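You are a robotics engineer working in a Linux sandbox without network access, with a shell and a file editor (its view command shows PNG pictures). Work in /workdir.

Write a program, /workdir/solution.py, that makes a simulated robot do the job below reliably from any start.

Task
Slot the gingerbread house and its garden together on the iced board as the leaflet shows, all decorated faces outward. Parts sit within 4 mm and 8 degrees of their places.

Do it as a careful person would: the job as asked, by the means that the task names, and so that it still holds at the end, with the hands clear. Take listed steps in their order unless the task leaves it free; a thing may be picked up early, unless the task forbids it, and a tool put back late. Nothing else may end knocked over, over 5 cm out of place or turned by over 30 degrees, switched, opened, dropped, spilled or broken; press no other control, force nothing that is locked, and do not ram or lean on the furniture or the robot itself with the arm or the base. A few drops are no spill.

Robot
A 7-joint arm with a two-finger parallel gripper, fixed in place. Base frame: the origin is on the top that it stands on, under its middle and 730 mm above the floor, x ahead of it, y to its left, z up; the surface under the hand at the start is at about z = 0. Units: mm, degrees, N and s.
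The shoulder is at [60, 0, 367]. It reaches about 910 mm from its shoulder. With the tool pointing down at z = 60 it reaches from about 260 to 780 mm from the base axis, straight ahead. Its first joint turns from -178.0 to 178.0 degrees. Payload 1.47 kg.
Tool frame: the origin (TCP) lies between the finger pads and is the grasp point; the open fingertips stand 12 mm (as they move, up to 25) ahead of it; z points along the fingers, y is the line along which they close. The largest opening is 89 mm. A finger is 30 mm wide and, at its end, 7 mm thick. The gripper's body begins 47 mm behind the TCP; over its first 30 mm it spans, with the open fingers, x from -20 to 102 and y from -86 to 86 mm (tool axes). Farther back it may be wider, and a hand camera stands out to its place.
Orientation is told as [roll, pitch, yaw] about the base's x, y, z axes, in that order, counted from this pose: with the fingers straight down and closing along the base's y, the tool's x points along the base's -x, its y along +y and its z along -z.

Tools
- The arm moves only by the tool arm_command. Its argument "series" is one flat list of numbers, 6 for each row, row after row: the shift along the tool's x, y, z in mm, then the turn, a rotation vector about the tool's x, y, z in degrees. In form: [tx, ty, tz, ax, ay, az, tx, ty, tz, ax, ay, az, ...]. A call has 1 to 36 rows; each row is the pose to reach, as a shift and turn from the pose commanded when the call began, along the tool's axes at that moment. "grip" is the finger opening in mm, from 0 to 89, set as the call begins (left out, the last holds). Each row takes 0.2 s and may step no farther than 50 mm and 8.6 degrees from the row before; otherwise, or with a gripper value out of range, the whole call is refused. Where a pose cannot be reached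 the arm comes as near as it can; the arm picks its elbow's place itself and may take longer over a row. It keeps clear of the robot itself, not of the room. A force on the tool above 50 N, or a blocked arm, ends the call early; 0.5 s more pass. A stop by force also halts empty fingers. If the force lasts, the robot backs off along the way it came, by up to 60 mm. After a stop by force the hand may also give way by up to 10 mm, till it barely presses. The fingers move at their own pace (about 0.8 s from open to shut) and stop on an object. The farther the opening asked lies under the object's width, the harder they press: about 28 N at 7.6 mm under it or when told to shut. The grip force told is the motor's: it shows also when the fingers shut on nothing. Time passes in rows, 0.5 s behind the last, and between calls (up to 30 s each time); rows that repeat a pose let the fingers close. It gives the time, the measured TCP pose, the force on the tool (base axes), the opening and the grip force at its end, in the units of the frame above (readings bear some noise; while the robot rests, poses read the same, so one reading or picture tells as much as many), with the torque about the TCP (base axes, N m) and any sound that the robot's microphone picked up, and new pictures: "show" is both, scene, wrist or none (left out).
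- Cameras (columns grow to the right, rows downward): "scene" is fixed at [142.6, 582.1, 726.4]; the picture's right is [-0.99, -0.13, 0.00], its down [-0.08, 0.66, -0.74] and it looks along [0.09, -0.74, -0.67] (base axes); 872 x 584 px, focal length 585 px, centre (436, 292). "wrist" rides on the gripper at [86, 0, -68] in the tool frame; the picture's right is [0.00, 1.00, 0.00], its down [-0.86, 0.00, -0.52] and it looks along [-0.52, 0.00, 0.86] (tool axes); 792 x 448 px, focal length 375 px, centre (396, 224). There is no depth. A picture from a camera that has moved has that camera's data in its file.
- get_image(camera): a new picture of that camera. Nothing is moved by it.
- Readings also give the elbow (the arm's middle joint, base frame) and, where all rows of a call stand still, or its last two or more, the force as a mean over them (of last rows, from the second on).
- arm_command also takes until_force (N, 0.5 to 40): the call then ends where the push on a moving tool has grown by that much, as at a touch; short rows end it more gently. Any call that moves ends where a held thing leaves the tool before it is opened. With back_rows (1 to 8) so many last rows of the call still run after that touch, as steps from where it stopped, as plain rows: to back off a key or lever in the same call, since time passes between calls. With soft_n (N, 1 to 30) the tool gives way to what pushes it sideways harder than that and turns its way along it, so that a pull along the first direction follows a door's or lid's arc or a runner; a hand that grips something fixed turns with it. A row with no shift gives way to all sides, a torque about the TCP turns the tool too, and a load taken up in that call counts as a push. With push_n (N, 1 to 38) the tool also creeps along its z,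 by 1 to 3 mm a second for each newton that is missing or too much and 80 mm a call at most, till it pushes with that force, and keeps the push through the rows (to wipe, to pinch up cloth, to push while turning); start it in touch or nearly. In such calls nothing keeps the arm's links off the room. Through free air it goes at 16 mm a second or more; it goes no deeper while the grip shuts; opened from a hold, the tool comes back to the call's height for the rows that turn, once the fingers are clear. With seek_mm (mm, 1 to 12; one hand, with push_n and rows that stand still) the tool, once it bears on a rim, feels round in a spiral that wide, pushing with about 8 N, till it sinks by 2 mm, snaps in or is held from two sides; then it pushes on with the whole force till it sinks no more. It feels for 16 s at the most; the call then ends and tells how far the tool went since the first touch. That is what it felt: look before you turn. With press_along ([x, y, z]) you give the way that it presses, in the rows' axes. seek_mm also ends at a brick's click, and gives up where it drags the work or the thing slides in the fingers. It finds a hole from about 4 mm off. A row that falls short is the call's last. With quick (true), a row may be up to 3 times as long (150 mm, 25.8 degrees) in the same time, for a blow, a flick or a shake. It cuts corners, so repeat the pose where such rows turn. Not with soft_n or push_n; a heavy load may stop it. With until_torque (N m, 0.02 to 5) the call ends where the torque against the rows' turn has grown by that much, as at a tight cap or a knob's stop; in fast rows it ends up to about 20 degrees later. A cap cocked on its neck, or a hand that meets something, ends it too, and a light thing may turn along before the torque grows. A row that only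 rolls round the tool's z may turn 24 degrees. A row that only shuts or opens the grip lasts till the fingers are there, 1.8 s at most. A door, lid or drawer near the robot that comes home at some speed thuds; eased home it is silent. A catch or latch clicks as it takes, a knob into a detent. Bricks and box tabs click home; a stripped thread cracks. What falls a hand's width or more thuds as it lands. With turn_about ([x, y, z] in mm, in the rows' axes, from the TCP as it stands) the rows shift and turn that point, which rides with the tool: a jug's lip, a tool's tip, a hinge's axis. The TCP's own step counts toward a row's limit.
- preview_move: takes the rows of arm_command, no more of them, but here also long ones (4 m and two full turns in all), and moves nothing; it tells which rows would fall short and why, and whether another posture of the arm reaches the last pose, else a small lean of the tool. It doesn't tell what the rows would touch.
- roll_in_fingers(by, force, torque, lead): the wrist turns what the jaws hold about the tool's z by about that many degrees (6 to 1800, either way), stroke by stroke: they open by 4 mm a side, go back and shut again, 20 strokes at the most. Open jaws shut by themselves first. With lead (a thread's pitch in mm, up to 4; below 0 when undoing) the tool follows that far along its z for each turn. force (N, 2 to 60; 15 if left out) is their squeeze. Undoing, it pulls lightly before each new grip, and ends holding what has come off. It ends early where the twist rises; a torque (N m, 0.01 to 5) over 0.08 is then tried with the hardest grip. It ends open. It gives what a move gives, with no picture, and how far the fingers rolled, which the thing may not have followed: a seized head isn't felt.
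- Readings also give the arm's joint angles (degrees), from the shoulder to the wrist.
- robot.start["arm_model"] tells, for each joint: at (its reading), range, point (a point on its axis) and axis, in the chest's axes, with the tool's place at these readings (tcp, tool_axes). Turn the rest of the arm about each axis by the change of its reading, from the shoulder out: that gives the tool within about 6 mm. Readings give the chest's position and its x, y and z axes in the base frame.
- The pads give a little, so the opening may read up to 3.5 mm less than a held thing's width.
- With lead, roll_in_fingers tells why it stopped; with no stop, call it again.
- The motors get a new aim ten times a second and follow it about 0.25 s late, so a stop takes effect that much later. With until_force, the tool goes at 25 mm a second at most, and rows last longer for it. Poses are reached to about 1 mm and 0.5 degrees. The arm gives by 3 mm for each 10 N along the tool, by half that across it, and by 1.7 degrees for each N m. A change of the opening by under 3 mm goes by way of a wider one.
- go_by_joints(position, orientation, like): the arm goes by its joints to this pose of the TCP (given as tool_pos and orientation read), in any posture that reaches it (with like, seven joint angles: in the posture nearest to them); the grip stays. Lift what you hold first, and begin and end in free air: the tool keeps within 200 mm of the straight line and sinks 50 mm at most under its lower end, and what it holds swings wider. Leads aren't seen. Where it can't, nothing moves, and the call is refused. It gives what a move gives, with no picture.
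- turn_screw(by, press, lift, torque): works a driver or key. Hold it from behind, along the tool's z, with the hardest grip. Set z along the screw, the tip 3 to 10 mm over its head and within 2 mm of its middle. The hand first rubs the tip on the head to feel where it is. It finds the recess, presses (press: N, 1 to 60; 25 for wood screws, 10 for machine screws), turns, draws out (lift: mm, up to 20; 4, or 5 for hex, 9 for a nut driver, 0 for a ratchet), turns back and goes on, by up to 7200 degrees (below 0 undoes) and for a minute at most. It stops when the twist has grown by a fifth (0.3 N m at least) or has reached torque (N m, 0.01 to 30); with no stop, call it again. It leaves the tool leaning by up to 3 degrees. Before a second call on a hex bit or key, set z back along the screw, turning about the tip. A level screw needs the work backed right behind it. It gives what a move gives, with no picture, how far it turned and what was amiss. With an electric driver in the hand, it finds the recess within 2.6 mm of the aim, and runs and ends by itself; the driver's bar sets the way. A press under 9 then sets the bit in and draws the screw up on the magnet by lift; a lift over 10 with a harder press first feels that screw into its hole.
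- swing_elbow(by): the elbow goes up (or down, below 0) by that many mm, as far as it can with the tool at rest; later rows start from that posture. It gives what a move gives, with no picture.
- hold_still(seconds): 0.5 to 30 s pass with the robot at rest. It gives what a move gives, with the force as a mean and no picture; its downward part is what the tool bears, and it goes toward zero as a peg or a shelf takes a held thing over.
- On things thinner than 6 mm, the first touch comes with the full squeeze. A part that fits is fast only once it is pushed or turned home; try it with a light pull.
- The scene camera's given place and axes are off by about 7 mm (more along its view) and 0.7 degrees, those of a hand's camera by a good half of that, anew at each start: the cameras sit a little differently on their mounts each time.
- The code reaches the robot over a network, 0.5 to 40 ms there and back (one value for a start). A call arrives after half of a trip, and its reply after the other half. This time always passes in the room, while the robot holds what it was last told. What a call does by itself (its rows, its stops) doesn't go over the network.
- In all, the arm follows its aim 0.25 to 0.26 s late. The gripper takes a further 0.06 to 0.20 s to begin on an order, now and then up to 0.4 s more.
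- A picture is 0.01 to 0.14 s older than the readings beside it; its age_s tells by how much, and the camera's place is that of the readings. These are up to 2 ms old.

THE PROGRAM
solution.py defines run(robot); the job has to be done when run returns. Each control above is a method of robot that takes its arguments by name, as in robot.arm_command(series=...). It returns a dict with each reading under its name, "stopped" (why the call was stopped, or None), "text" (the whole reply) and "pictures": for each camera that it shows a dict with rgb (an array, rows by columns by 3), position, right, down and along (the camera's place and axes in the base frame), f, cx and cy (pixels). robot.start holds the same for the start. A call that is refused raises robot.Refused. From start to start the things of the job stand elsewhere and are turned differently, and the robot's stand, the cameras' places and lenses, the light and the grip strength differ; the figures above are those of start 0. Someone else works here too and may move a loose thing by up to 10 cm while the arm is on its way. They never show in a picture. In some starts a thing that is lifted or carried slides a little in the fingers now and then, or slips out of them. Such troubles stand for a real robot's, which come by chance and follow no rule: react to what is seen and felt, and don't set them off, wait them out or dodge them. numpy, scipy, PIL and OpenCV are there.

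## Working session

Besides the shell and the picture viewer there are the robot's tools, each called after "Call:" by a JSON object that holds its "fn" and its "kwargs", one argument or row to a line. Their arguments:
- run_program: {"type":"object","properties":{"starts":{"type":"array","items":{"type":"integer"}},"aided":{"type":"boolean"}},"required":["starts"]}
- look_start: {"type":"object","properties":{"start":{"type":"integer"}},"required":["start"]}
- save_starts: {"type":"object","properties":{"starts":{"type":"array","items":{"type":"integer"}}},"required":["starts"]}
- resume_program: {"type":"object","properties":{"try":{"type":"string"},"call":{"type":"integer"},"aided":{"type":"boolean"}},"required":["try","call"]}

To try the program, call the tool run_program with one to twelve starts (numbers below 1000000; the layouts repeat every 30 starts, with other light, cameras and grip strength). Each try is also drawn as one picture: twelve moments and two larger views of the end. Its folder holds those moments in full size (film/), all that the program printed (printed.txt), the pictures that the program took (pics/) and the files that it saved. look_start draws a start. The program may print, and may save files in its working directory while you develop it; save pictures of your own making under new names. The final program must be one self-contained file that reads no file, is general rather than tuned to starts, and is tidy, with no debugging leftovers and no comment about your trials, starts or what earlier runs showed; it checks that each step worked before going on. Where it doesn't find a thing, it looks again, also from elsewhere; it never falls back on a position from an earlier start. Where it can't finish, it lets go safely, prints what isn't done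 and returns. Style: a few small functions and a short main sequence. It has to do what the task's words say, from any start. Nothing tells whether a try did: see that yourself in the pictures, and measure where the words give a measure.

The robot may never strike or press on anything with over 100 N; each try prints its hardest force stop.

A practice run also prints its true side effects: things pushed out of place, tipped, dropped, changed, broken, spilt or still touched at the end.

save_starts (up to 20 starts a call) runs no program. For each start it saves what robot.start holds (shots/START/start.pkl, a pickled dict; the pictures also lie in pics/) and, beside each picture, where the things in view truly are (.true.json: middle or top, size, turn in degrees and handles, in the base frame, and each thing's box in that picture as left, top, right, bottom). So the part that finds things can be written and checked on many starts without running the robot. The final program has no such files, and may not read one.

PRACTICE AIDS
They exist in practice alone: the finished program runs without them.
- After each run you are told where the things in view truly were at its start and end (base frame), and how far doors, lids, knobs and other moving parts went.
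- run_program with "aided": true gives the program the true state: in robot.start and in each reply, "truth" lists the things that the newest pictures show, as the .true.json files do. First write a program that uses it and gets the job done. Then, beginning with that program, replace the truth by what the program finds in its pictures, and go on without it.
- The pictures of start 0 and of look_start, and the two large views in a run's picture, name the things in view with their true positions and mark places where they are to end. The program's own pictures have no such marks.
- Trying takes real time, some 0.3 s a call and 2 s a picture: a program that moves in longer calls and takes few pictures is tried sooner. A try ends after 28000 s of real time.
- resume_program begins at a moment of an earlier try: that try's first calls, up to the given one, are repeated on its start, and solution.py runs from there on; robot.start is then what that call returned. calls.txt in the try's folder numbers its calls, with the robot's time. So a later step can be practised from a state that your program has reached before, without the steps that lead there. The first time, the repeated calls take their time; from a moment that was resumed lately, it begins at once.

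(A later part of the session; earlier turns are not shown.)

View /workdir/v/sc0.png

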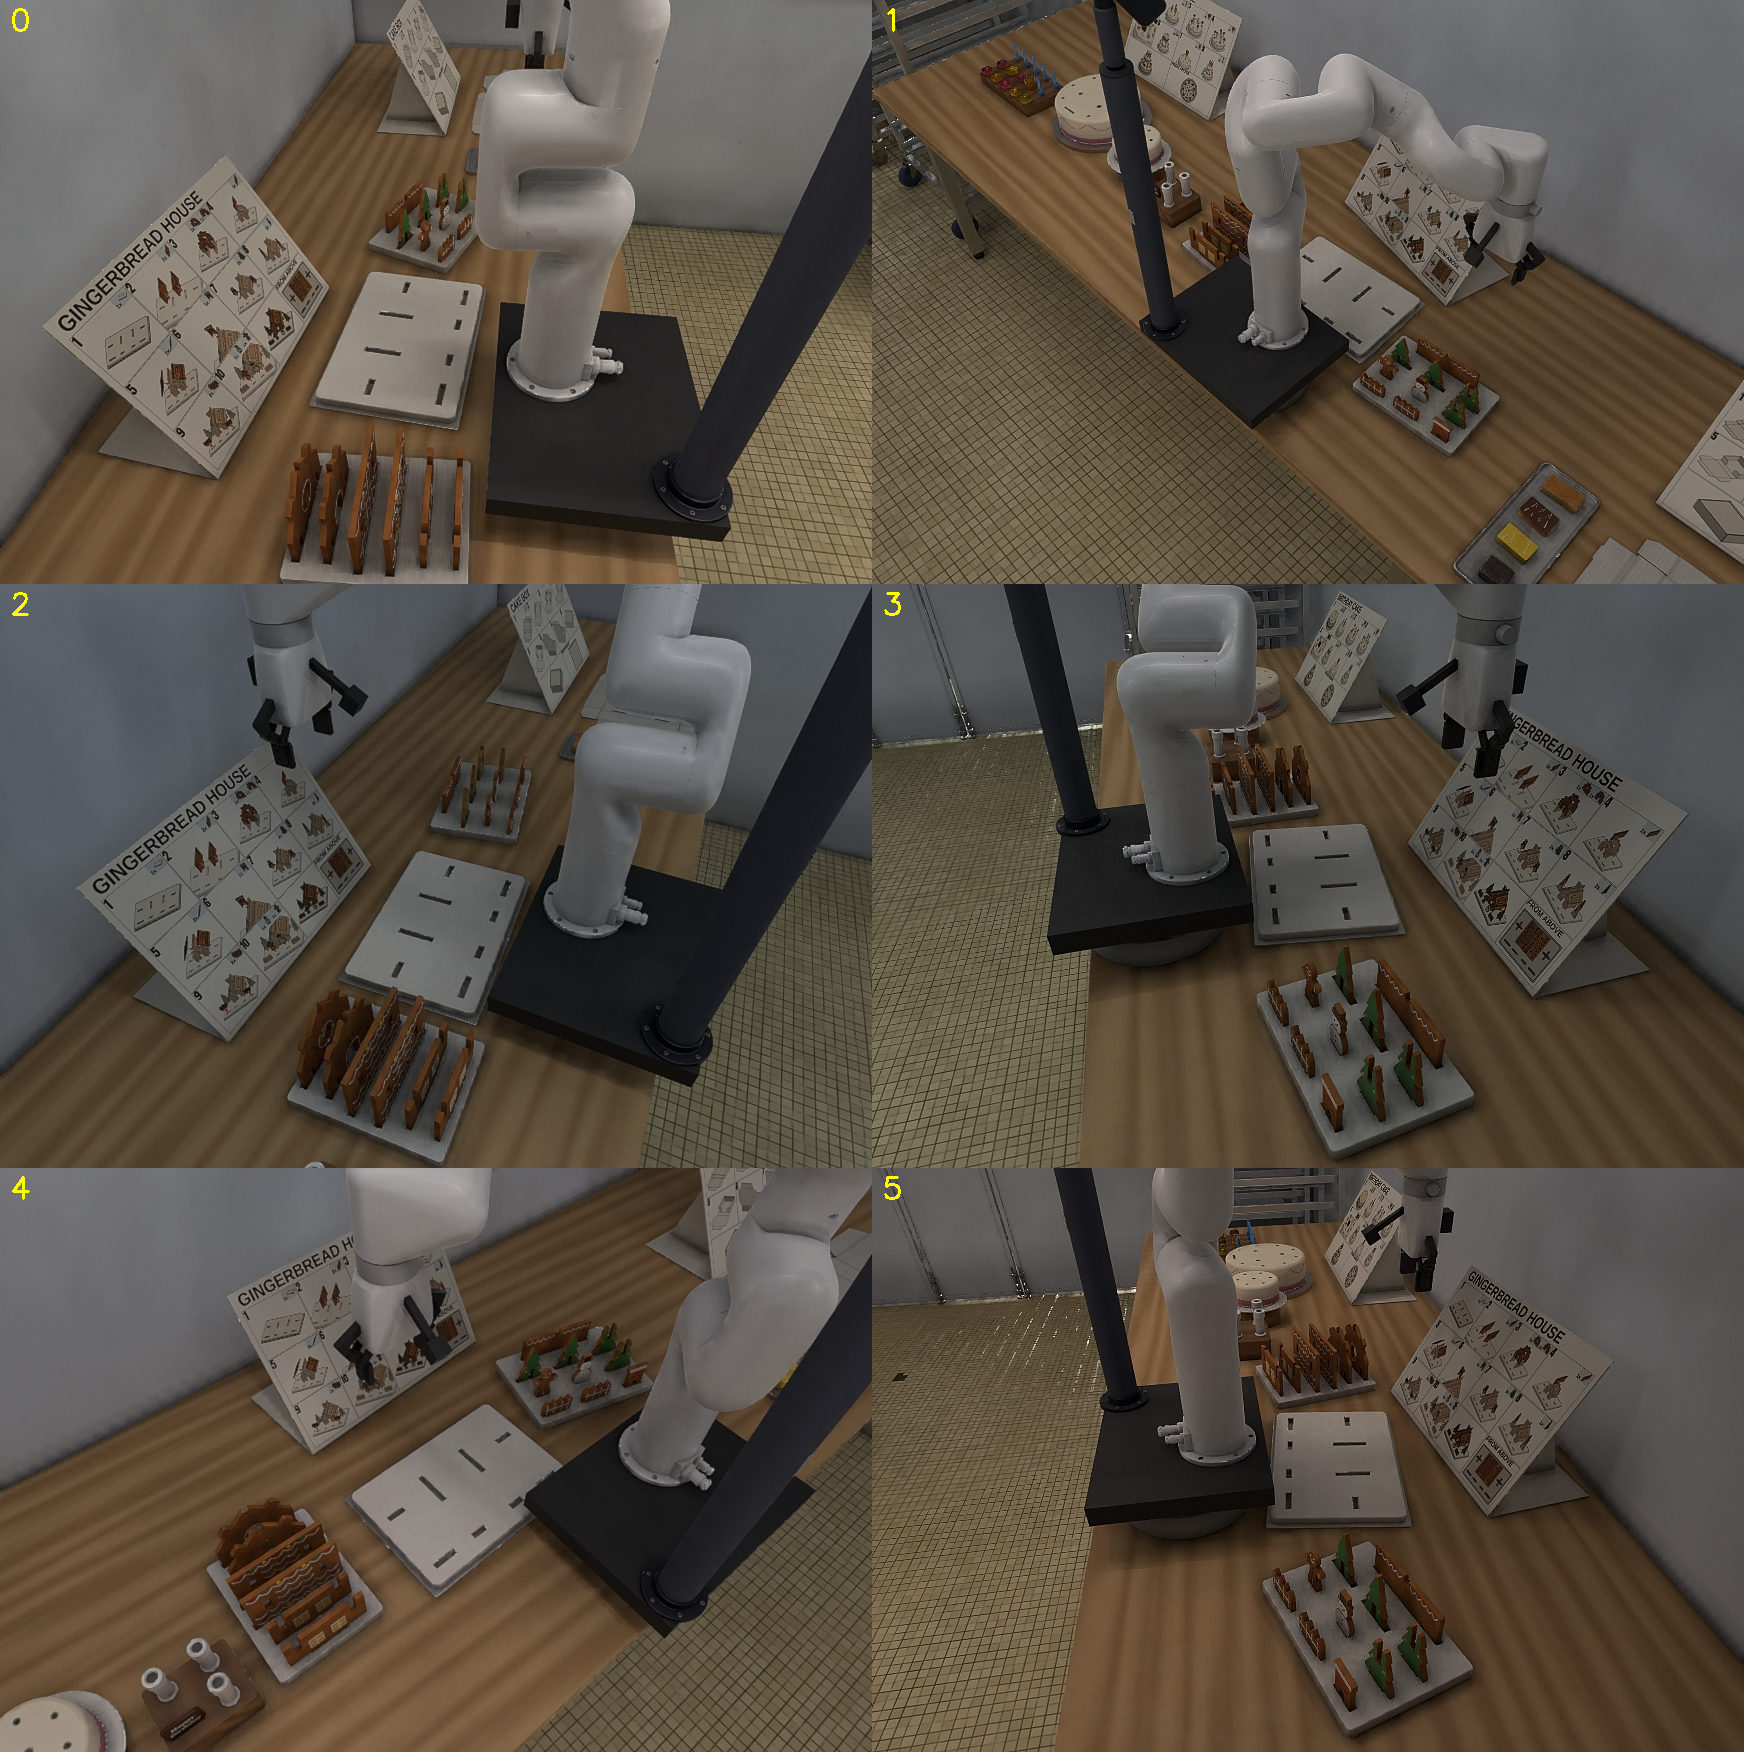

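View /workdir/v/sc1.png

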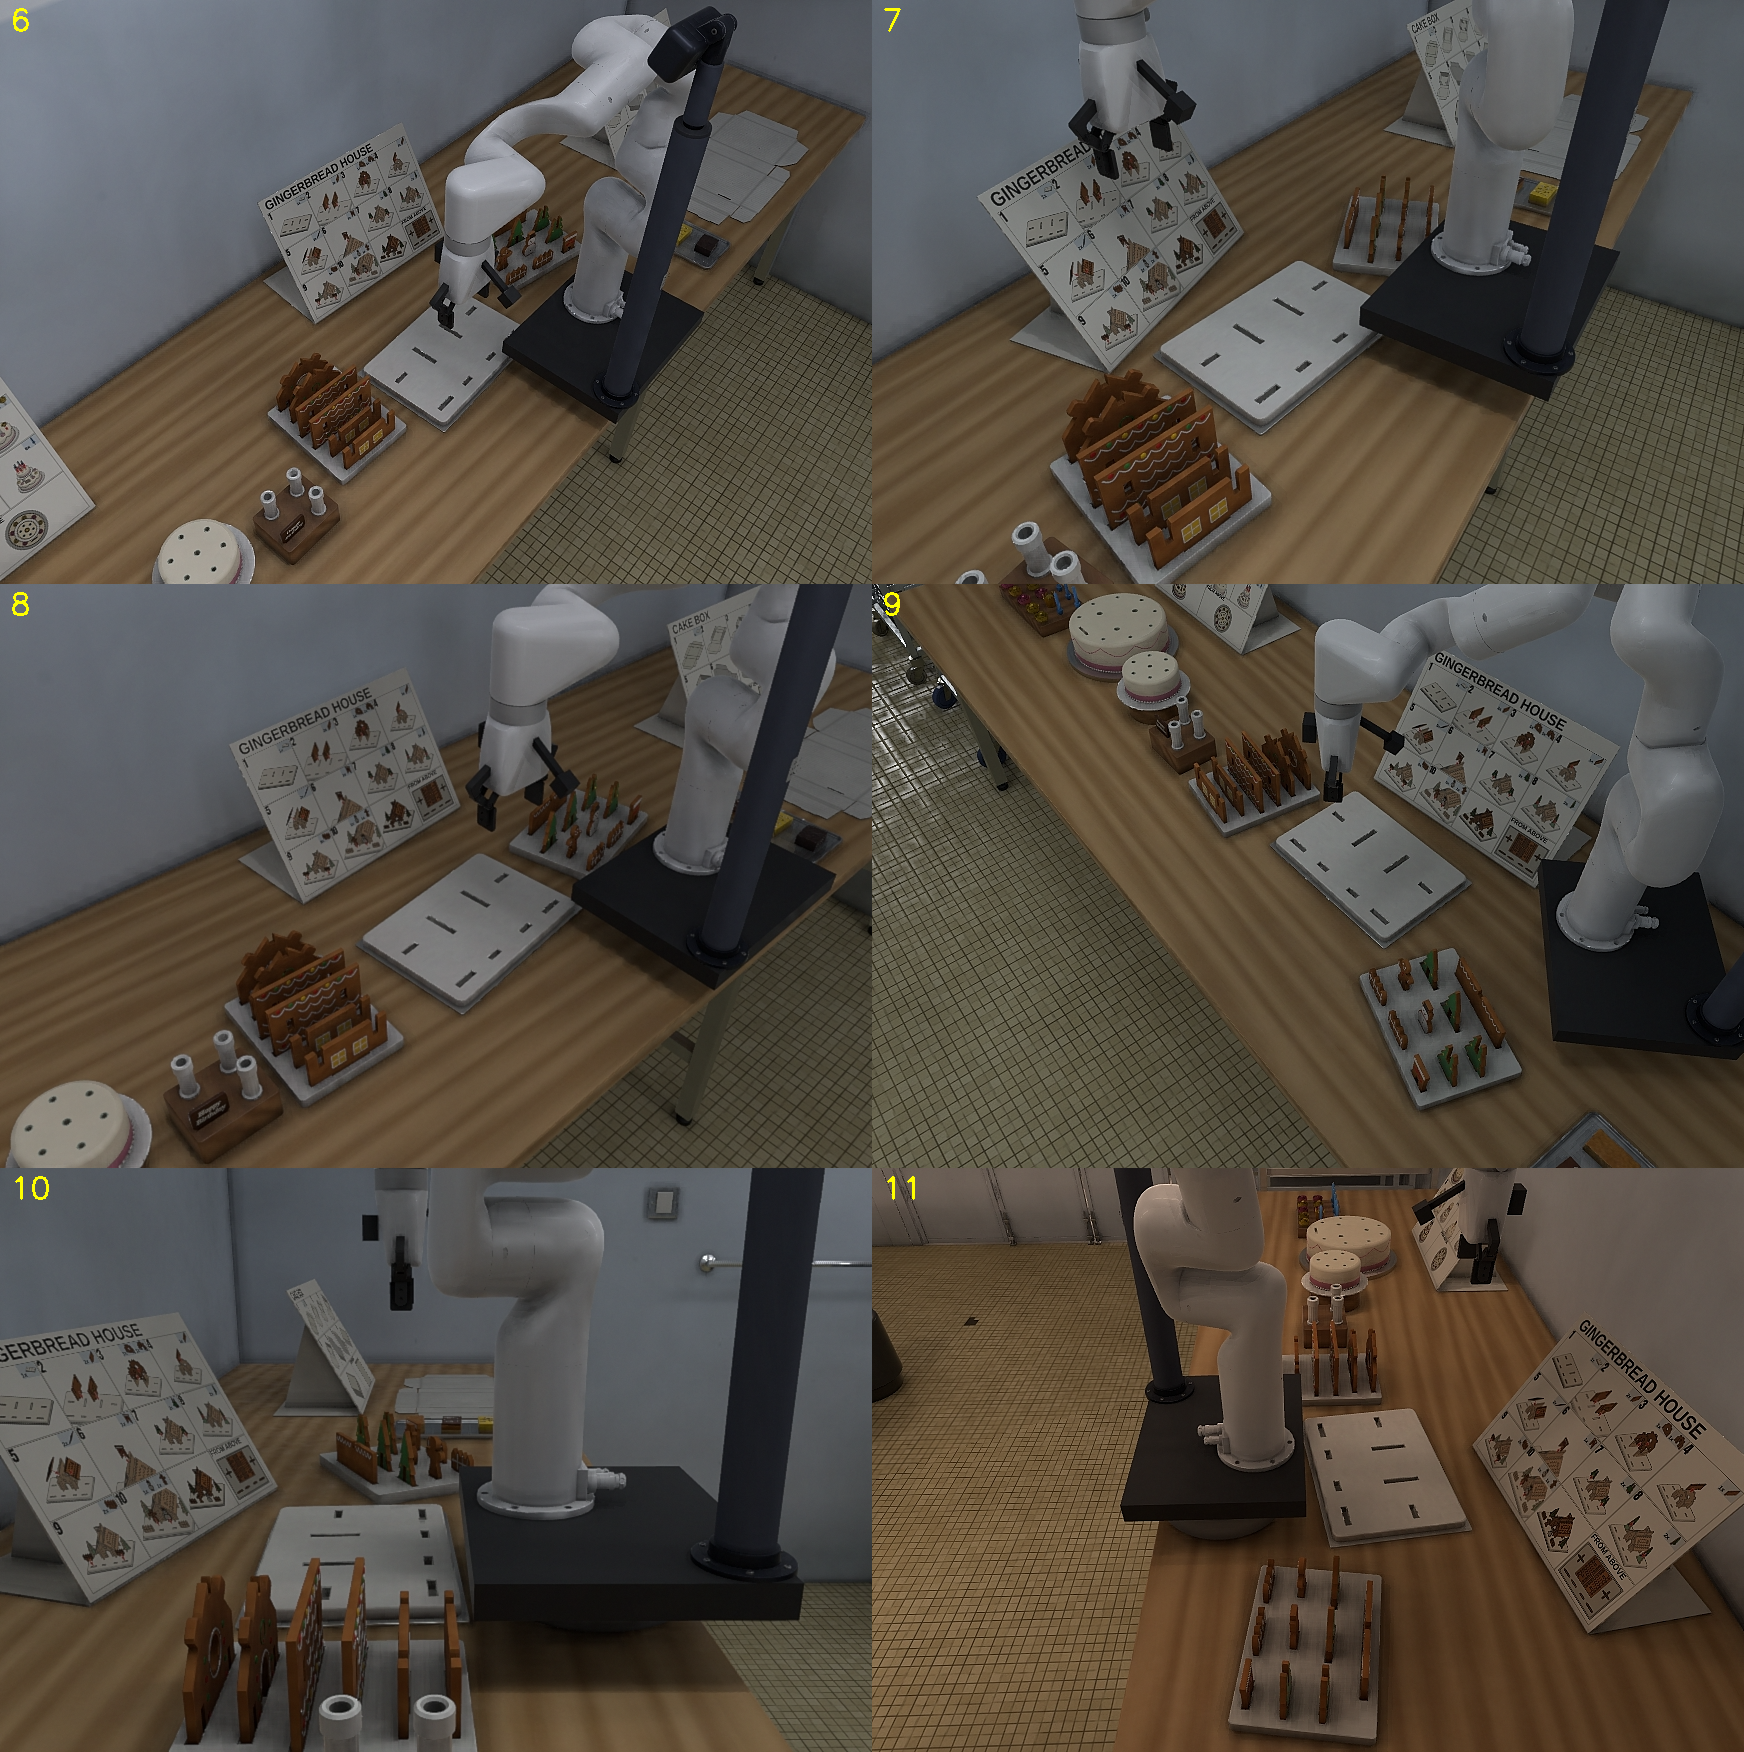

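View /workdir/v/sc2.png

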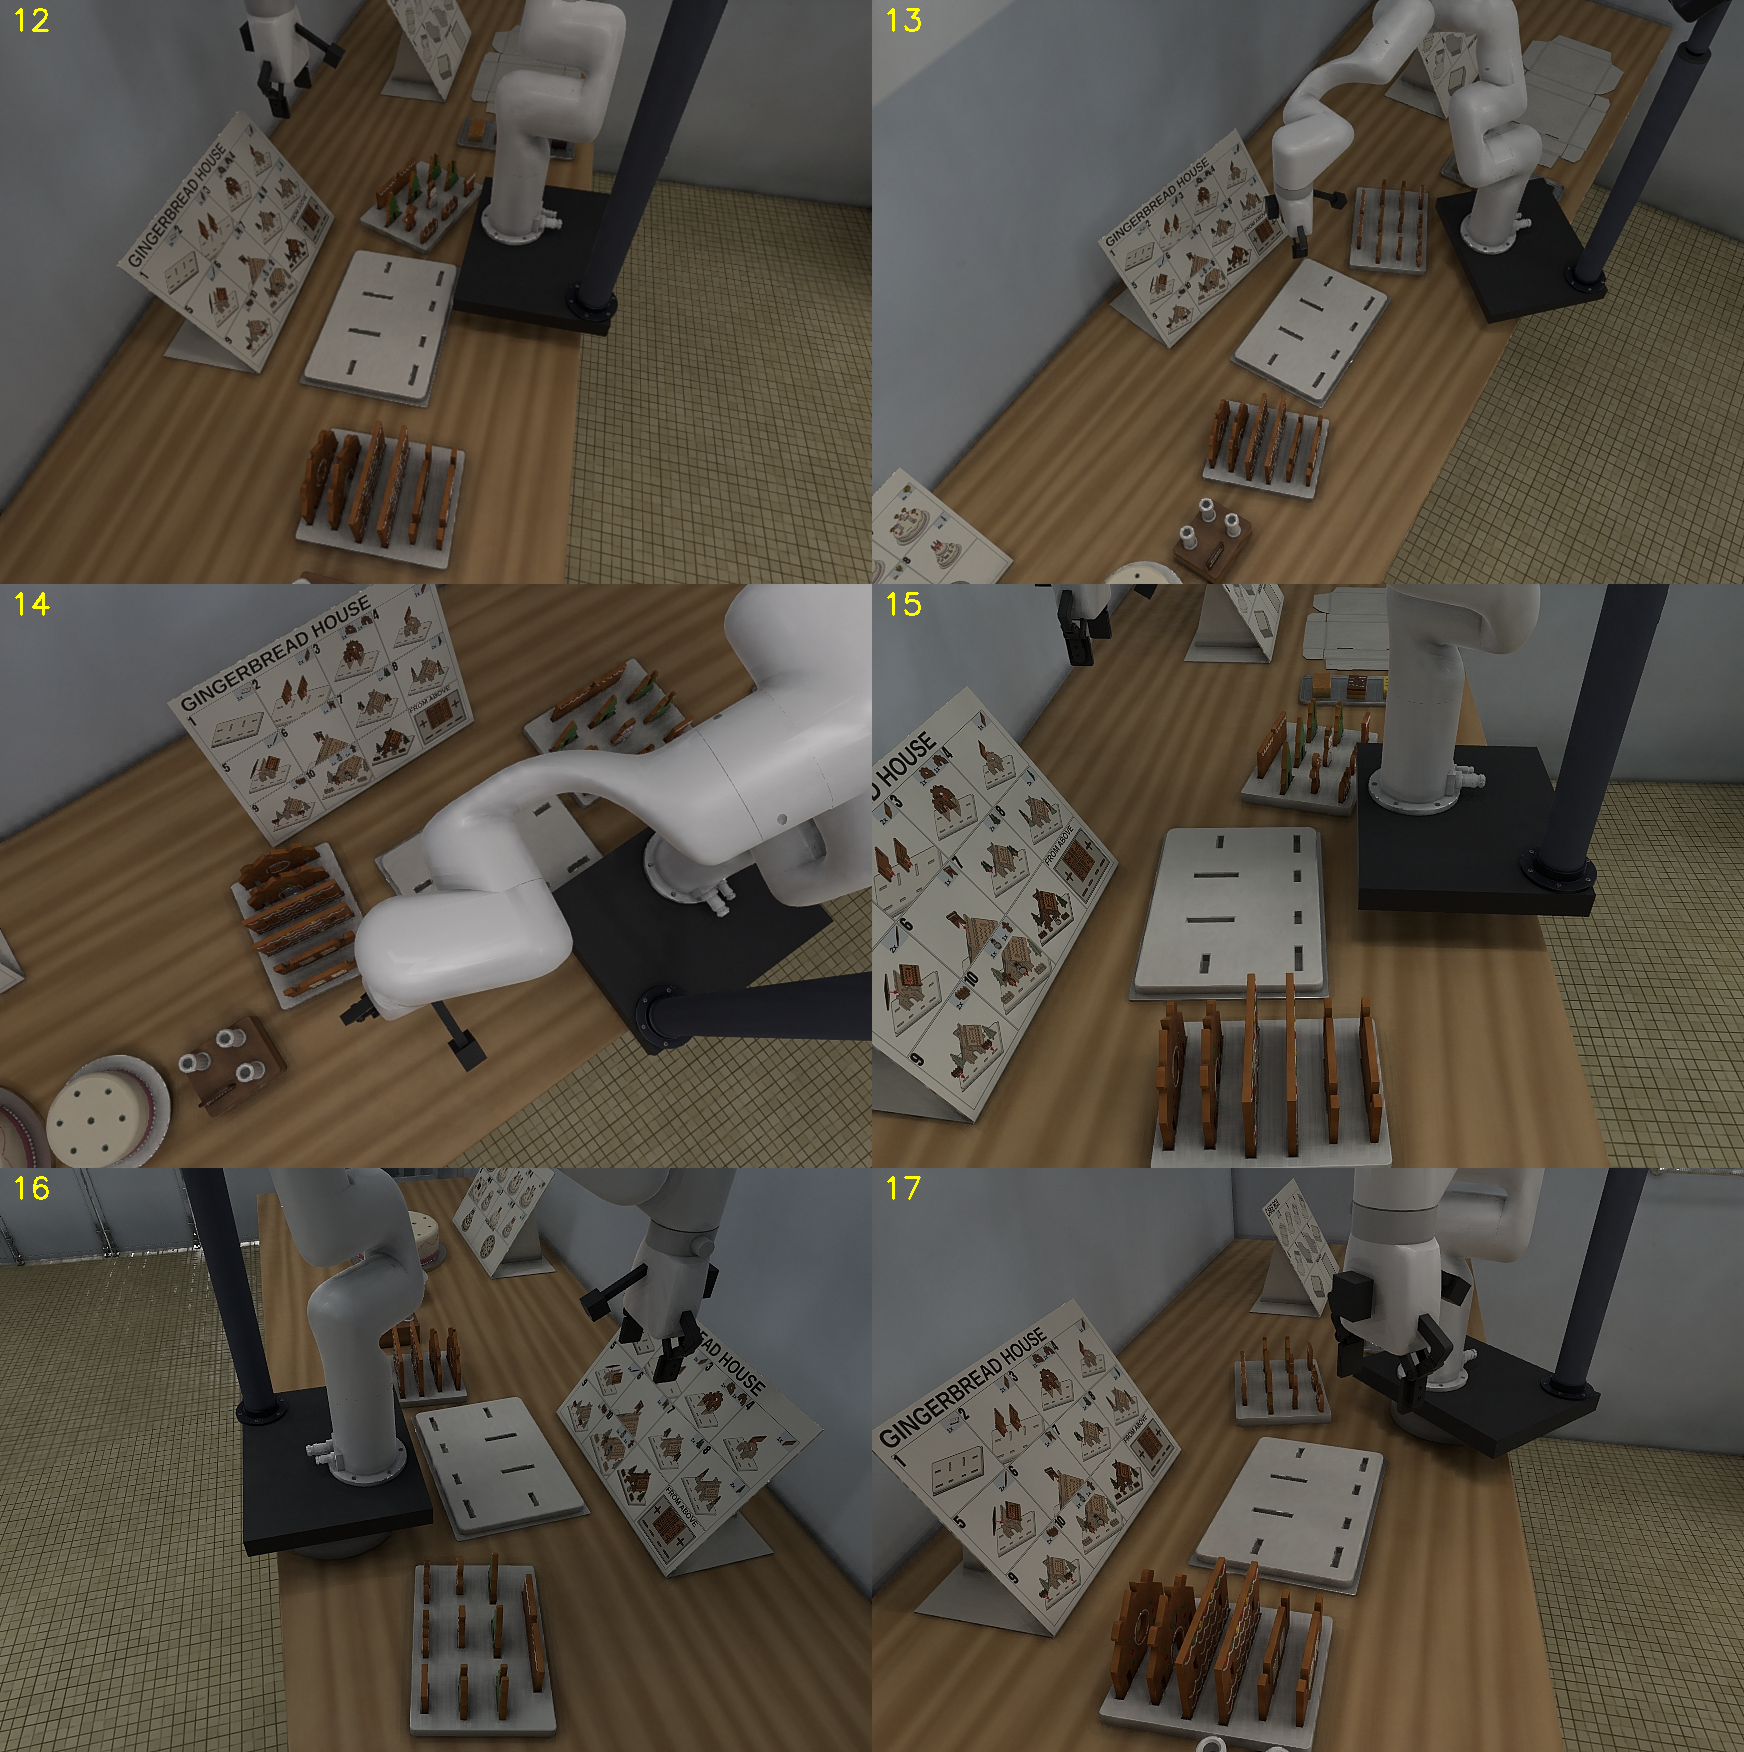

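```bash
cd /workdir; python3 -c "
import pickle
for s in range(30):
    d=pickle.load(open(f'shots/{s}/start.pkl','rb'))
    w=d['pictures']['wrist']
    print(s,d['tool_pos'],d['orientation'],d['joint angles'],d['chest position'],round(w['f']),w['rgb'].shape, d['pictures']['scene']['rgb'].shape)
print(d['pictures']['wrist'].keys())
"
```

```text
0 [113.2, -455.1, 346.0] [0.0, 0.0, 0.0] [-84.3, -2.8, 0.9, 117.0, 0.0, 65.9, 96.6] [-0.1, 0.0, 367.0] 375 (448, 792, 3) (584, 872, 3)
1 [338.1, -307.1, 309.7] [0.0, 0.0, 0.0] [-52.2, -9.3, 4.2, 130.0, 0.8, 59.3, 131.5] [0.1, 0.2, 367.0] 375 (448, 792, 3) (584, 872, 3)
2 [489.3, 70.3, 332.4] [0.0, 0.0, 0.0] [96.1, -35.3, -73.4, 121.2, -35.2, 73.7, -142.6] [-0.0, 0.0, 366.9] 375 (448, 792, 3) (584, 872, 3)
3 [448.9, -113.4, 282.9] [0.0, 0.0, 0.1] [-105.2, -53.8, 73.1, 130.2, 52.1, 78.3, 123.0] [-0.1, 0.1, 367.0] 375 (448, 792, 3) (584, 872, 3)
4 [344.5, 298.4, 276.8] [0.0, 0.0, 0.0] [41.0, -7.4, 5.2, 133.7, 0.8, 53.6, -134.3] [-0.2, 0.0, 367.0] 375 (448, 792, 3) (584, 872, 3)
5 [463.9, 264.2, 260.3] [0.0, 0.0, 0.0] [9.4, 7.4, 24.5, 120.3, -3.9, 53.0, -143.9] [0.1, 0.0, 366.9] 375 (448, 792, 3) (584, 872, 3)
6 [140.0, 354.8, 323.7] [0.0, 0.0, 0.0] [70.2, -20.3, 6.4, 137.7, 2.5, 62.5, -104.9] [0.0, 0.0, 367.1] 375 (448, 792, 3) (584, 872, 3)
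7 [425.1, 323.3, 304.8] [0.0, 0.0, 0.0] [35.1, 4.7, 6.6, 115.2, -0.6, 60.1, -138.0] [-0.1, -0.0, 366.8] 375 (448, 792, 3) (584, 872, 3)
8 [176.7, 336.6, 286.2] [0.0, 0.0, 0.0] [64.0, -19.3, 6.6, 143.3, 2.6, 55.9, -111.3] [-0.2, -0.1, 366.9] 375 (448, 792, 3) (584, 872, 3)
9 [513.8, -146.1, 247.6] [0.0, 0.0, 0.0] [4.9, 7.4, -23.3, 122.6, 3.8, 50.7, 159.4] [0.1, -0.1, 367.0] 375 (448, 792, 3) (584, 872, 3)
10 [213.9, -366.2, 287.3] [0.0, 0.0, 0.0] [-71.9, -11.1, 4.5, 135.6, 1.1, 55.4, 112.0] [-0.1, 0.0, 366.8] 375 (448, 792, 3) (584, 872, 3)
11 [417.7, 167.5, 335.3] [0.0, 0.0, 0.0] [72.2, -20.2, -42.6, 130.3, -14.8, 65.6, -142.4] [0.0, 0.0, 367.0] 375 (448, 792, 3) (584, 872, 3)
12 [472.0, 15.6, 336.7] [0.0, 0.0, 0.0] [83.4, -38.3, -67.2, 125.0, -36.2, 75.4, -148.0] [-0.1, 0.1, 367.1] 375 (448, 792, 3) (584, 872, 3)
13 [520.2, 8.6, 241.4] [0.0, 0.0, 0.0] [-77.3, 32.8, 85.3, 124.3, -38.9, 59.3, -150.5] [-0.1, -0.1, 366.8] 375 (448, 792, 3) (584, 872, 3)
14 [130.6, 442.2, 315.3] [0.0, 0.0, 0.0] [75.0, -3.4, 5.9, 122.7, 0.4, 60.6, -99.4] [-0.1, -0.2, 367.0] 375 (448, 792, 3) (584, 872, 3)
15 [520.4, -121.6, 255.2] [0.0, -0.1, 0.1] [61.0, 47.3, -90.1, 118.4, 51.0, 71.2, 129.1] [0.3, -0.1, 367.0] 375 (448, 792, 3) (584, 872, 3)
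16 [436.3, -117.4, 317.9] [0.0, 0.0, 0.0] [-48.7, -15.8, 29.3, 132.8, 8.7, 61.4, 155.4] [0.1, -0.1, 366.8] 375 (448, 792, 3) (584, 872, 3)
17 [437.5, 261.3, 307.2] [0.0, 0.0, 0.0] [29.0, -0.8, 5.7, 121.2, 0.1, 59.5, -145.4] [-0.1, -0.1, 366.9] 375 (448, 792, 3) (584, 872, 3)
18 [237.6, -445.2, 240.8] [0.0, 0.0, 0.0] [-63.4, 7.9, -5.0, 122.5, 0.9, 49.7, 111.1] [-0.1, -0.1, 367.0] 375 (448, 792, 3) (584, 872, 3)
19 [448.4, -11.3, 331.7] [0.0, 0.0, 0.0] [73.4, -39.9, -62.0, 129.9, -36.0, 74.8, -151.2] [-0.1, 0.1, 366.9] 375 (448, 792, 3) (584, 872, 3)
20 [462.3, 24.0, 258.9] [0.0, 0.0, 0.0] [86.1, -37.0, -75.8, 134.4, -40.9, 63.0, -144.9] [-0.0, -0.0, 366.9] 375 (448, 792, 3) (584, 872, 3)
21 [316.9, -358.9, 336.8] [0.0, 0.0, 0.0] [-57.0, -5.7, 2.5, 121.6, 0.3, 64.0, 125.4] [0.0, 0.0, 367.1] 375 (448, 792, 3) (584, 872, 3)
22 [446.7, 292.2, 282.3] [0.0, 0.0, 0.0] [24.2, 5.7, 13.3, 118.0, -1.6, 56.5, -141.8] [-0.0, -0.0, 367.1] 375 (448, 792, 3) (584, 872, 3)
23 [458.9, -62.3, 317.0] [0.0, 0.0, 0.1] [-96.7, -52.8, 68.7, 127.3, 48.5, 82.2, 131.6] [0.1, 0.0, 366.9] 375 (448, 792, 3) (584, 872, 3)
24 [370.5, 125.9, 286.5] [0.0, 0.0, 0.0] [71.8, -34.3, -45.6, 145.7, -27.0, 62.6, -135.2] [0.2, 0.1, 367.0] 375 (448, 792, 3) (584, 872, 3)
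25 [487.3, -88.8, 248.5] [0.1, -0.1, 0.0] [-12.9, -0.5, 1.1, 131.3, 0.1, 49.1, 168.1] [0.0, -0.1, 367.1] 375 (448, 792, 3) (584, 872, 3)
26 [487.6, -111.2, 248.8] [0.0, -0.1, 0.0] [-14.0, 0.5, -0.6, 130.1, 0.1, 49.3, 165.3] [0.1, -0.0, 366.9] 375 (448, 792, 3) (584, 872, 3)
27 [416.1, -129.3, 318.8] [0.0, 0.0, 0.0] [-46.7, -18.6, 24.7, 135.5, 8.7, 61.8, 152.7] [0.1, 0.2, 367.0] 375 (448, 792, 3) (584, 872, 3)
28 [488.4, 207.0, 297.3] [0.0, 0.0, 0.0] [11.3, 3.0, 14.7, 118.7, -0.9, 58.4, -153.5] [-0.2, 0.1, 367.1] 375 (448, 792, 3) (584, 872, 3)
29 [456.3, 277.7, 332.5] [0.0, 0.0, 0.0] [26.8, 2.6, 8.3, 113.1, -0.4, 64.4, -144.7] [0.0, -0.1, 367.0] 375 (448, 792, 3) (584, 872, 3)
dict_keys(['position', 'right', 'down', 'along', 'f', 'cx', 'cy', 'age_s', 'rgb'])
```

```bash
cd /workdir; cat > lib0.py <<'EOF'
import numpy as np, cv2
from scipy.spatial.transform import Rotation as Rot
R0=np.diag([-1.,1.,-1.])
def ori2R(o): return Rot.from_euler('xyz',o,degrees=True).as_matrix()@R0
def R2ori(R): return Rot.from_matrix(R@R0.T).as_euler('xyz',degrees=True)
def ray(c,u,v):
    return np.array(c['along'])+np.array(c['right'])*(u-c['cx'])/c['f']+np.array(c['down'])*(v-c['cy'])/c['f']
def hit(c,u,v,z=0):
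    d=ray(c,u,v);p=np.array(c['position']);return p+d*(z-p[2])/d[2]
def proj(c,P):
    d=np.asarray(P,float)-np.array(c['position']);z=d@np.array(c['along'])
    return np.stack([c['cx']+c['f']*(d@np.array(c['right']))/z,c['cy']+c['f']*(d@np.array(c['down']))/z],-1)
EOF
python3 -c "
from lib0 import *
import json
c=json.load(open('shots/0/pics/000_scene.json'))
for p in [(218,476),(328,288),(98,452)]: print(hit(c,*p))
for p in [(43,320),(228,157)]:
  for z in (150,180,200,220): print(hit(c,*p,z))
for p in [(487,500),(499,303),(730,528),(677,317)]: print(hit(c,*p,100))
"
```

```text
[494.42586746 193.12347225   0.        ]
[ 446.66322162 -206.26386812    0.        ]
[679.14016753 178.40515576   0.        ]
[761.79828986  72.66638884 150.        ]
[729.57075916  99.18097651 180.        ]
[708.08573869 116.85736829 200.        ]
[686.60071823 134.53376008 220.        ]
[ 683.47874852 -400.49483145  150.        ]
[ 655.32752983 -349.3535321   180.        ]
[ 636.5600507  -315.25933254  200.        ]
[ 617.79257157 -281.16513297  220.        ]
[127.50022759 236.97086037 100.        ]
[129.3352017  -96.96320614 100.        ]
[-141.02557016  236.29953052  100.        ]
[-142.13649466  -99.8299534   100.        ]
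```

```bash
cd /workdir; cat > head0.py <<'EOF'
import numpy as np, cv2, pickle
from scipy.spatial.transform import Rotation as Rot
R0=np.diag([-1.,1.,-1.])
def ori2R(o): return Rot.from_euler('xyz',o,degrees=True).as_matrix()@R0
def R2ori(R): return Rot.from_matrix(R@R0.T).as_euler('xyz',degrees=True)
CAM=np.array([86.,0,-68])
class Arm:
    def __init__(s,robot):
        s.r=robot; s.last=robot.start; s.p=np.array(robot.start['tool_pos']); s.R=ori2R(robot.start['orientation']); s.log=[]
    def go(s,p,R=None,step=35,**kw):
        R=s.R if R is None else R
        p=np.array(p,float)
        t=s.R.T@(p-s.p); rv=Rot.from_matrix(s.R.T@R).as_rotvec(degrees=True)
        n=int(max(1,np.ceil(np.linalg.norm(t)/step),np.ceil(np.linalg.norm(rv)/7)))
        rows=[np.r_[t,rv]*(i+1)/n for i in range(n)]
        r=s.r.arm_command(series=[float(x) for x in np.ravel(rows)],**kw)
        s.last=r; s.p,s.R=p,R
        print('go',np.round(p,1),np.round(R2ori(R),1),'->',r['tool_pos'],r['orientation'],r['joint angles'],r['stopped'],r['contact_force'],r['grip_width'])
        return r
    def snap(s,cam='wrist'):
        r=s.r.get_image(camera=cam); s.log.append(r); return r
    def camto(s,target,dist,ori):
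        R=ori2R(ori); along=R@np.array([-.5165,0,.8563])
        s.go(np.array(target)-dist*along-R@CAM,R)
EOF
cat head0.py > solution.py; cat >> solution.py <<'EOF'
def run(robot):
    a=Arm(robot)
    a.go([330,-250,330])
    a.go([400,-50,330])
    c=np.array([560,-25,110.]); u=np.array([.119,.993,0]); up=np.array([.57,-.07,.82])
    a.camto(c,280,[0,-24,-7]); r=a.snap(); print(r.keys()); print(r['text'])
    for j in (70,0,-70):
        for i in ((-130,0,130) if j else (130,0,-130)):
            a.camto(c+u*i+up*j,175,[0,-24,-7]); a.snap()
    a.go([350,-100,300],ori2R([0,0,0]))
    a.snap()
    pickle.dump(a.log,open('log.pkl','wb'))
EOF
```

```text
(no output)
```

Call:
{"fn": "run_program", "kwargs": {
  "starts": [0],
  "aided": true
}}

```text
start 0: the program ran to its end; ended at 23 s after 24 calls; force stops 0; side effects: none; picture: runs/003_start0/film.png
truly, at the start (base frame, mm): iced board middle [292.0, -118.0, 10.0], turned -94.0 degrees; ridge biscuit middle [357.0, -483.0, 36.0], turned -110.0 degrees; door gable middle [327.0, 212.0, 63.0], turned -86.0 degrees; window gable middle [366.0, 214.0, 63.0], turned -86.0 degrees; chimney biscuit middle [192.0, -513.0, 36.0], turned -110.0 degrees; gingerbread man middle [296.0, -371.0, 44.0], turned -110.0 degrees; snowman biscuit middle [267.0, -450.0, 45.0], turned -110.0 degrees; wall biscuit middle [171.0, 201.0, 43.0], turned -86.0 degrees; roof biscuit middle [249.0, 206.0, 56.0], turned -86.0 degrees; forked tree biscuit middle [237.0, -530.0, 47.0], turned -110.0 degrees; pointed tree biscuit middle [341.0, -387.0, 51.0], turned -110.0 degrees; fence biscuit middle [251.0, -354.0, 30.0], turned -110.0 degrees; wall biscuit middle [210.0, 204.0, 43.0], turned -86.0 degrees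; roof biscuit middle [288.0, 209.0, 56.0], turned -86.0 degrees; forked tree biscuit middle [282.0, -547.0, 47.0], turned -110.0 degrees; pointed tree biscuit middle [312.0, -467.0, 51.0], turned -110.0 degrees
truly, at the end (base frame, mm): iced board middle [292.0, -118.0, 10.0], turned -94.0 degrees; ridge biscuit middle [357.0, -483.0, 36.0], turned -110.0 degrees; door gable middle [327.0, 212.0, 63.0], turned -86.0 degrees; window gable middle [366.0, 214.0, 63.0], turned -86.0 degrees; chimney biscuit middle [192.0, -513.0, 36.0], turned -110.0 degrees; gingerbread man middle [296.0, -371.0, 44.0], turned -110.0 degrees; snowman biscuit middle [267.0, -450.0, 45.0], turned -110.0 degrees; wall biscuit middle [171.0, 201.0, 43.0], turned -86.0 degrees; roof biscuit middle [249.0, 206.0, 56.0], turned -86.0 degrees; forked tree biscuit middle [237.0, -530.0, 47.0], turned -110.0 degrees; pointed tree biscuit middle [341.0, -387.0, 51.0], turned -110.0 degrees; fence biscuit middle [251.0, -354.0, 30.0], turned -110.0 degrees; wall biscuit middle [210.0, 204.0, 43.0], turned -86.0 degrees; roof biscuit middle [288.0, 209.0, 56.0], turned -86.0 degrees; forked tree biscuit middle [282.0, -547.0, 47.0], turned -110.0 degrees; pointed tree biscuit middle [312.0, -467.0, 51.0], turned -110.0 degrees
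go [ 330. -250.  330.] [0. 0. 0.] -> [330.6, -249.4, 329.7] [-0.1, 0.2, 0.0] [-68.0, -21.4, 23.0, 136.0, 8.9, 64.1, 129.7] None [-0.3, 0.6, 0.1] 89.1
go [400. -50. 330.] [0. 0. 0.] -> [400.0, -48.1, 329.1] [-0.2, 0.0, 0.0] [-54.4, -33.2, 40.1, 139.6, 22.1, 68.5, 152.3] None [-0.3, 0.5, 0.0] 89.1
go [437.5 -10.  243.1] [ -0. -24.  -7.] -> [438.6, -9.6, 242.4] [-0.1, -23.8, -6.9] [-42.7, -30.8, 50.4, 160.7, 48.7, 22.9, 152.5] None [0.2, -0.3, 0.0] 89.1
dict_keys(['stopped', 'text', 'taken', 'truth', 'pictures'])
taken
go [ 547.4 -154.4  240.4] [ -0. -24.  -7.] -> [547.0, -153.0, 239.6] [0.0, -23.9, -6.9] [-70.9, 5.5, 52.5, 138.3, 2.4, 15.0, 165.3] None [0.8, -1.2, 0.4] 89.1
go [562.9 -25.4 240.4] [ -0. -24.  -7.] -> [561.3, -25.9, 241.9] [-0.2, -24.0, -7.0] [81.2, 14.5, -81.0, 138.6, 34.0, 17.8, 159.9] None [-0.2, 0.5, -0.4] 89.1
go [578.3 103.7 240.4] [ -0. -24.  -7.] -> [579.0, 104.0, 241.2] [-0.2, -24.0, -7.0] [91.4, 34.6, -78.7, 129.7, 52.1, 28.8, 165.2] None [-0.1, 0.2, 0.6] 89.1
go [538.4 108.6 183. ] [ -0. -24.  -7.] -> [537.1, 107.7, 183.8] [-0.1, -24.0, -6.9] [90.7, 32.1, -69.2, 137.8, 61.6, 17.8, 159.6] None [0.1, -0.1, 0.0] 89.1
go [523.  -20.5 183. ] [ -0. -24.  -7.] -> [521.2, -21.2, 184.7] [0.0, -24.0, -6.9] [75.9, 19.6, -69.5, 144.0, 64.8, 12.2, 136.2] None [0.1, -0.8, 0.5] 89.1
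go [ 507.5 -149.5  183. ] [ -0. -24.  -7.] -> [506.4, -150.2, 183.6] [0.0, -24.0, -6.9] [50.9, 17.4, -64.6, 141.0, 69.6, 17.8, 112.6] None [-0.4, 0.6, 0.8] 89.1
go [ 467.6 -144.6  125.6] [ -0. -24.  -7.] -> [467.3, -143.8, 124.6] [-0.1, -24.0, -7.0] [42.4, 23.4, -53.8, 143.2, 98.9, 18.0, 86.6] None [0.8, -0.3, -0.5] 89.1
go [483.1 -15.6 125.6] [ -0. -24.  -7.] -> [482.9, -14.9, 124.5] [-0.2, -24.0, -6.9] [55.8, 21.6, -43.7, 142.9, 103.1, 5.2, 101.9] None [0.3, -0.4, -0.1] 89.1
go [498.5 113.5 125.6] [ -0. -24.  -7.] -> [497.4, 112.5, 124.8] [-0.2, -24.0, -7.0] [69.9, 25.6, -39.6, 141.8, 72.7, -0.1, 150.0] None [0.3, -0.9, -0.9] 89.1
go [ 350. -100.  300.] [0. 0. 0.] -> [351.7, -100.4, 300.9] [-0.1, -0.1, 0.0] [116.1, 40.5, -140.3, 148.4, 26.7, 67.1, 137.3] None [0.1, 0.0, 0.1] 89.1
```

```bash
cd /workdir; ls runs/003_start0 runs/003_start0/*/; cat runs/003_start0/calls.txt | head -8; python3 -c "
import pickle,cv2,numpy as np
L=pickle.load(open('runs/003_start0/log.pkl','rb'))
print(L[0]['truth'] if not isinstance(L[0]['truth'],list) else L[0]['truth'][:3])
im=L[0]['pictures']['wrist']['rgb'][::-1,::-1,::-1]
cv2.imwrite('v/a.png',cv2.resize(im,None,fx=2,fy=2,interpolation=cv2.INTER_CUBIC))
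"
```

```text
runs/003_start0:
calls.txt
film
film.png
log.pkl
pics
printed.txt
solution.py

runs/003_start0/film/:
00_0s.png
01_0s.png
02_6s.png
03_6s.png
04_12s.png
05_12s.png
06_17s.png
07_17s.png
08_23s.png
09_23s.png
10_23s.png
11_23s.png

runs/003_start0/pics/:
000_scene.json
000_scene.png
000_wrist.json
000_wrist.png
005_wrist.json
005_wrist.png
007_wrist.json
007_wrist.png
009_wrist.json
009_wrist.png
012_wrist.json
012_wrist.png
014_wrist.json
014_wrist.png
016_wrist.json
016_wrist.png
018_wrist.json
018_wrist.png
021_wrist.json
021_wrist.png
023_wrist.json
023_wrist.png
025_wrist.json
025_wrist.png
028_wrist.json
028_wrist.png
1 2.4 s arm_command
2 4.3 s arm_command
3 5.6 s arm_command
4 5.6 s get_image
5 7.3 s arm_command
6 7.3 s get_image
7 10.6 s arm_command
8 10.6 s get_image
[{'name': 'iced board', 'centre': [292.0, -118.0, 10.0], 'size': [330.0, 235.0, 19.0], 'yaw': -94.0, 'tilt': 0, 'foot_top_z': [0.0, 19.0]}, {'name': 'ridge biscuit', 'centre': [357.0, -483.0, 36.0], 'size': [150.0, 8.0, 60.0], 'yaw': -110.0, 'tilt': 0, 'foot_top_z': [6.0, 66.0]}, {'name': 'door gable', 'centre': [327.0, 212.0, 63.0], 'size': [130.0, 8.0, 114.0], 'yaw': -86.0, 'tilt': 0, 'foot_top_z': [6.0, 120.0]}]
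```

View /workdir/v/a.png

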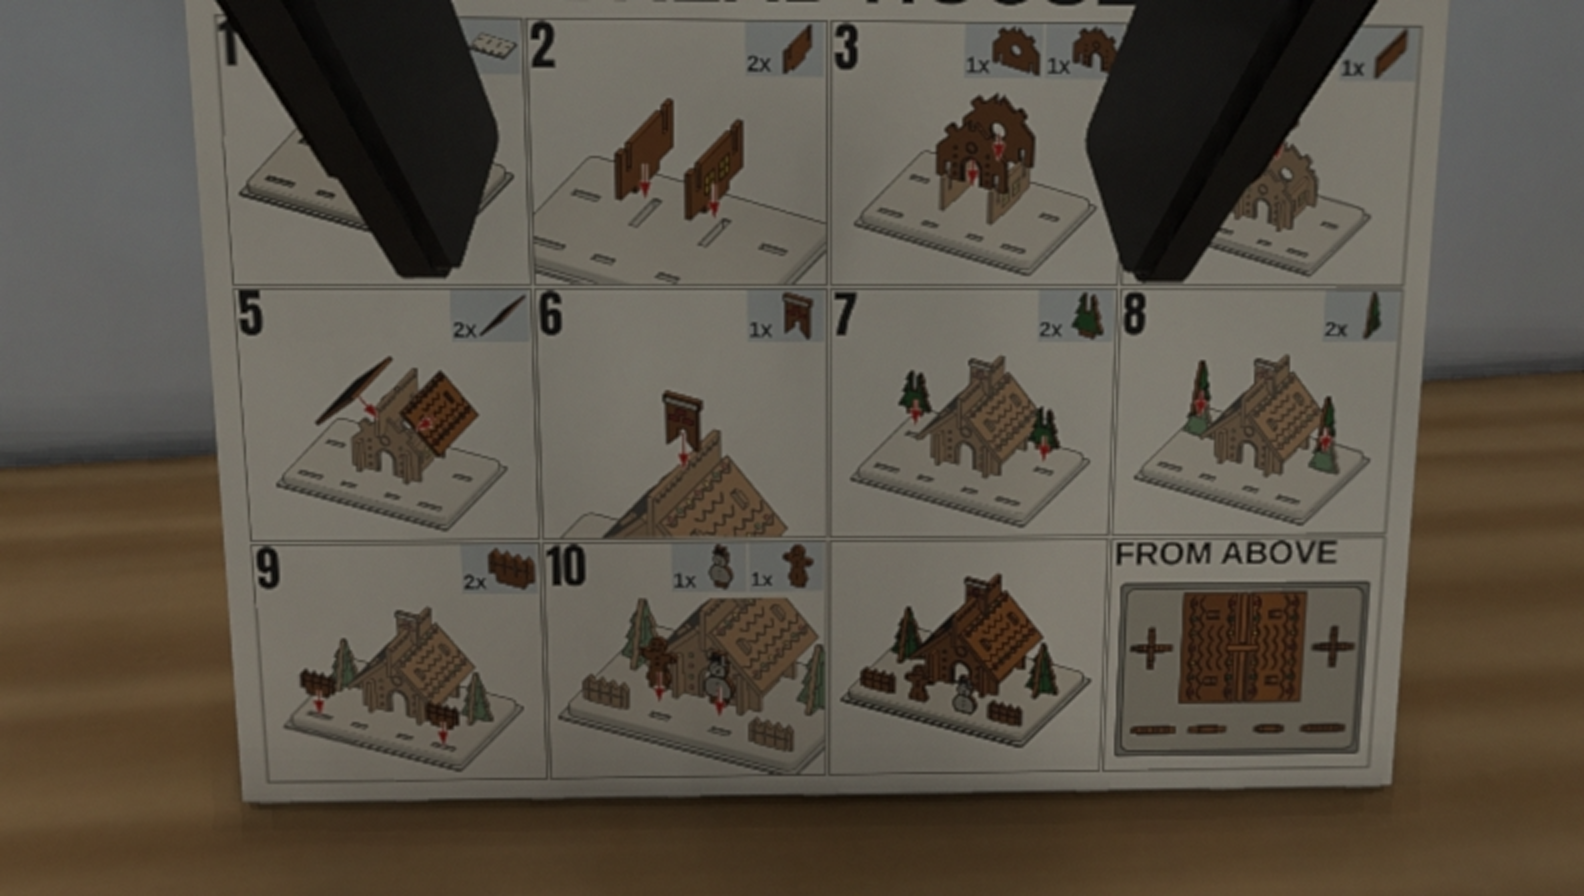

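```bash
cd /workdir; python3 -c "
import pickle,cv2,numpy as np
L=pickle.load(open('runs/003_start0/log.pkl','rb'))
ims=[np.clip(l['pictures']['wrist']['rgb'][::-1,::-1,::-1]*1.7,0,255).astype(np.uint8) for l in L]
cv2.imwrite('v/a.png',np.vstack([np.hstack([ims[3],ims[2]]),np.hstack([ims[1],ims[4]]),np.hstack([ims[5],ims[6]]),np.hstack([ims[9],ims[8]])]))
"
```

```text
(no output)
```

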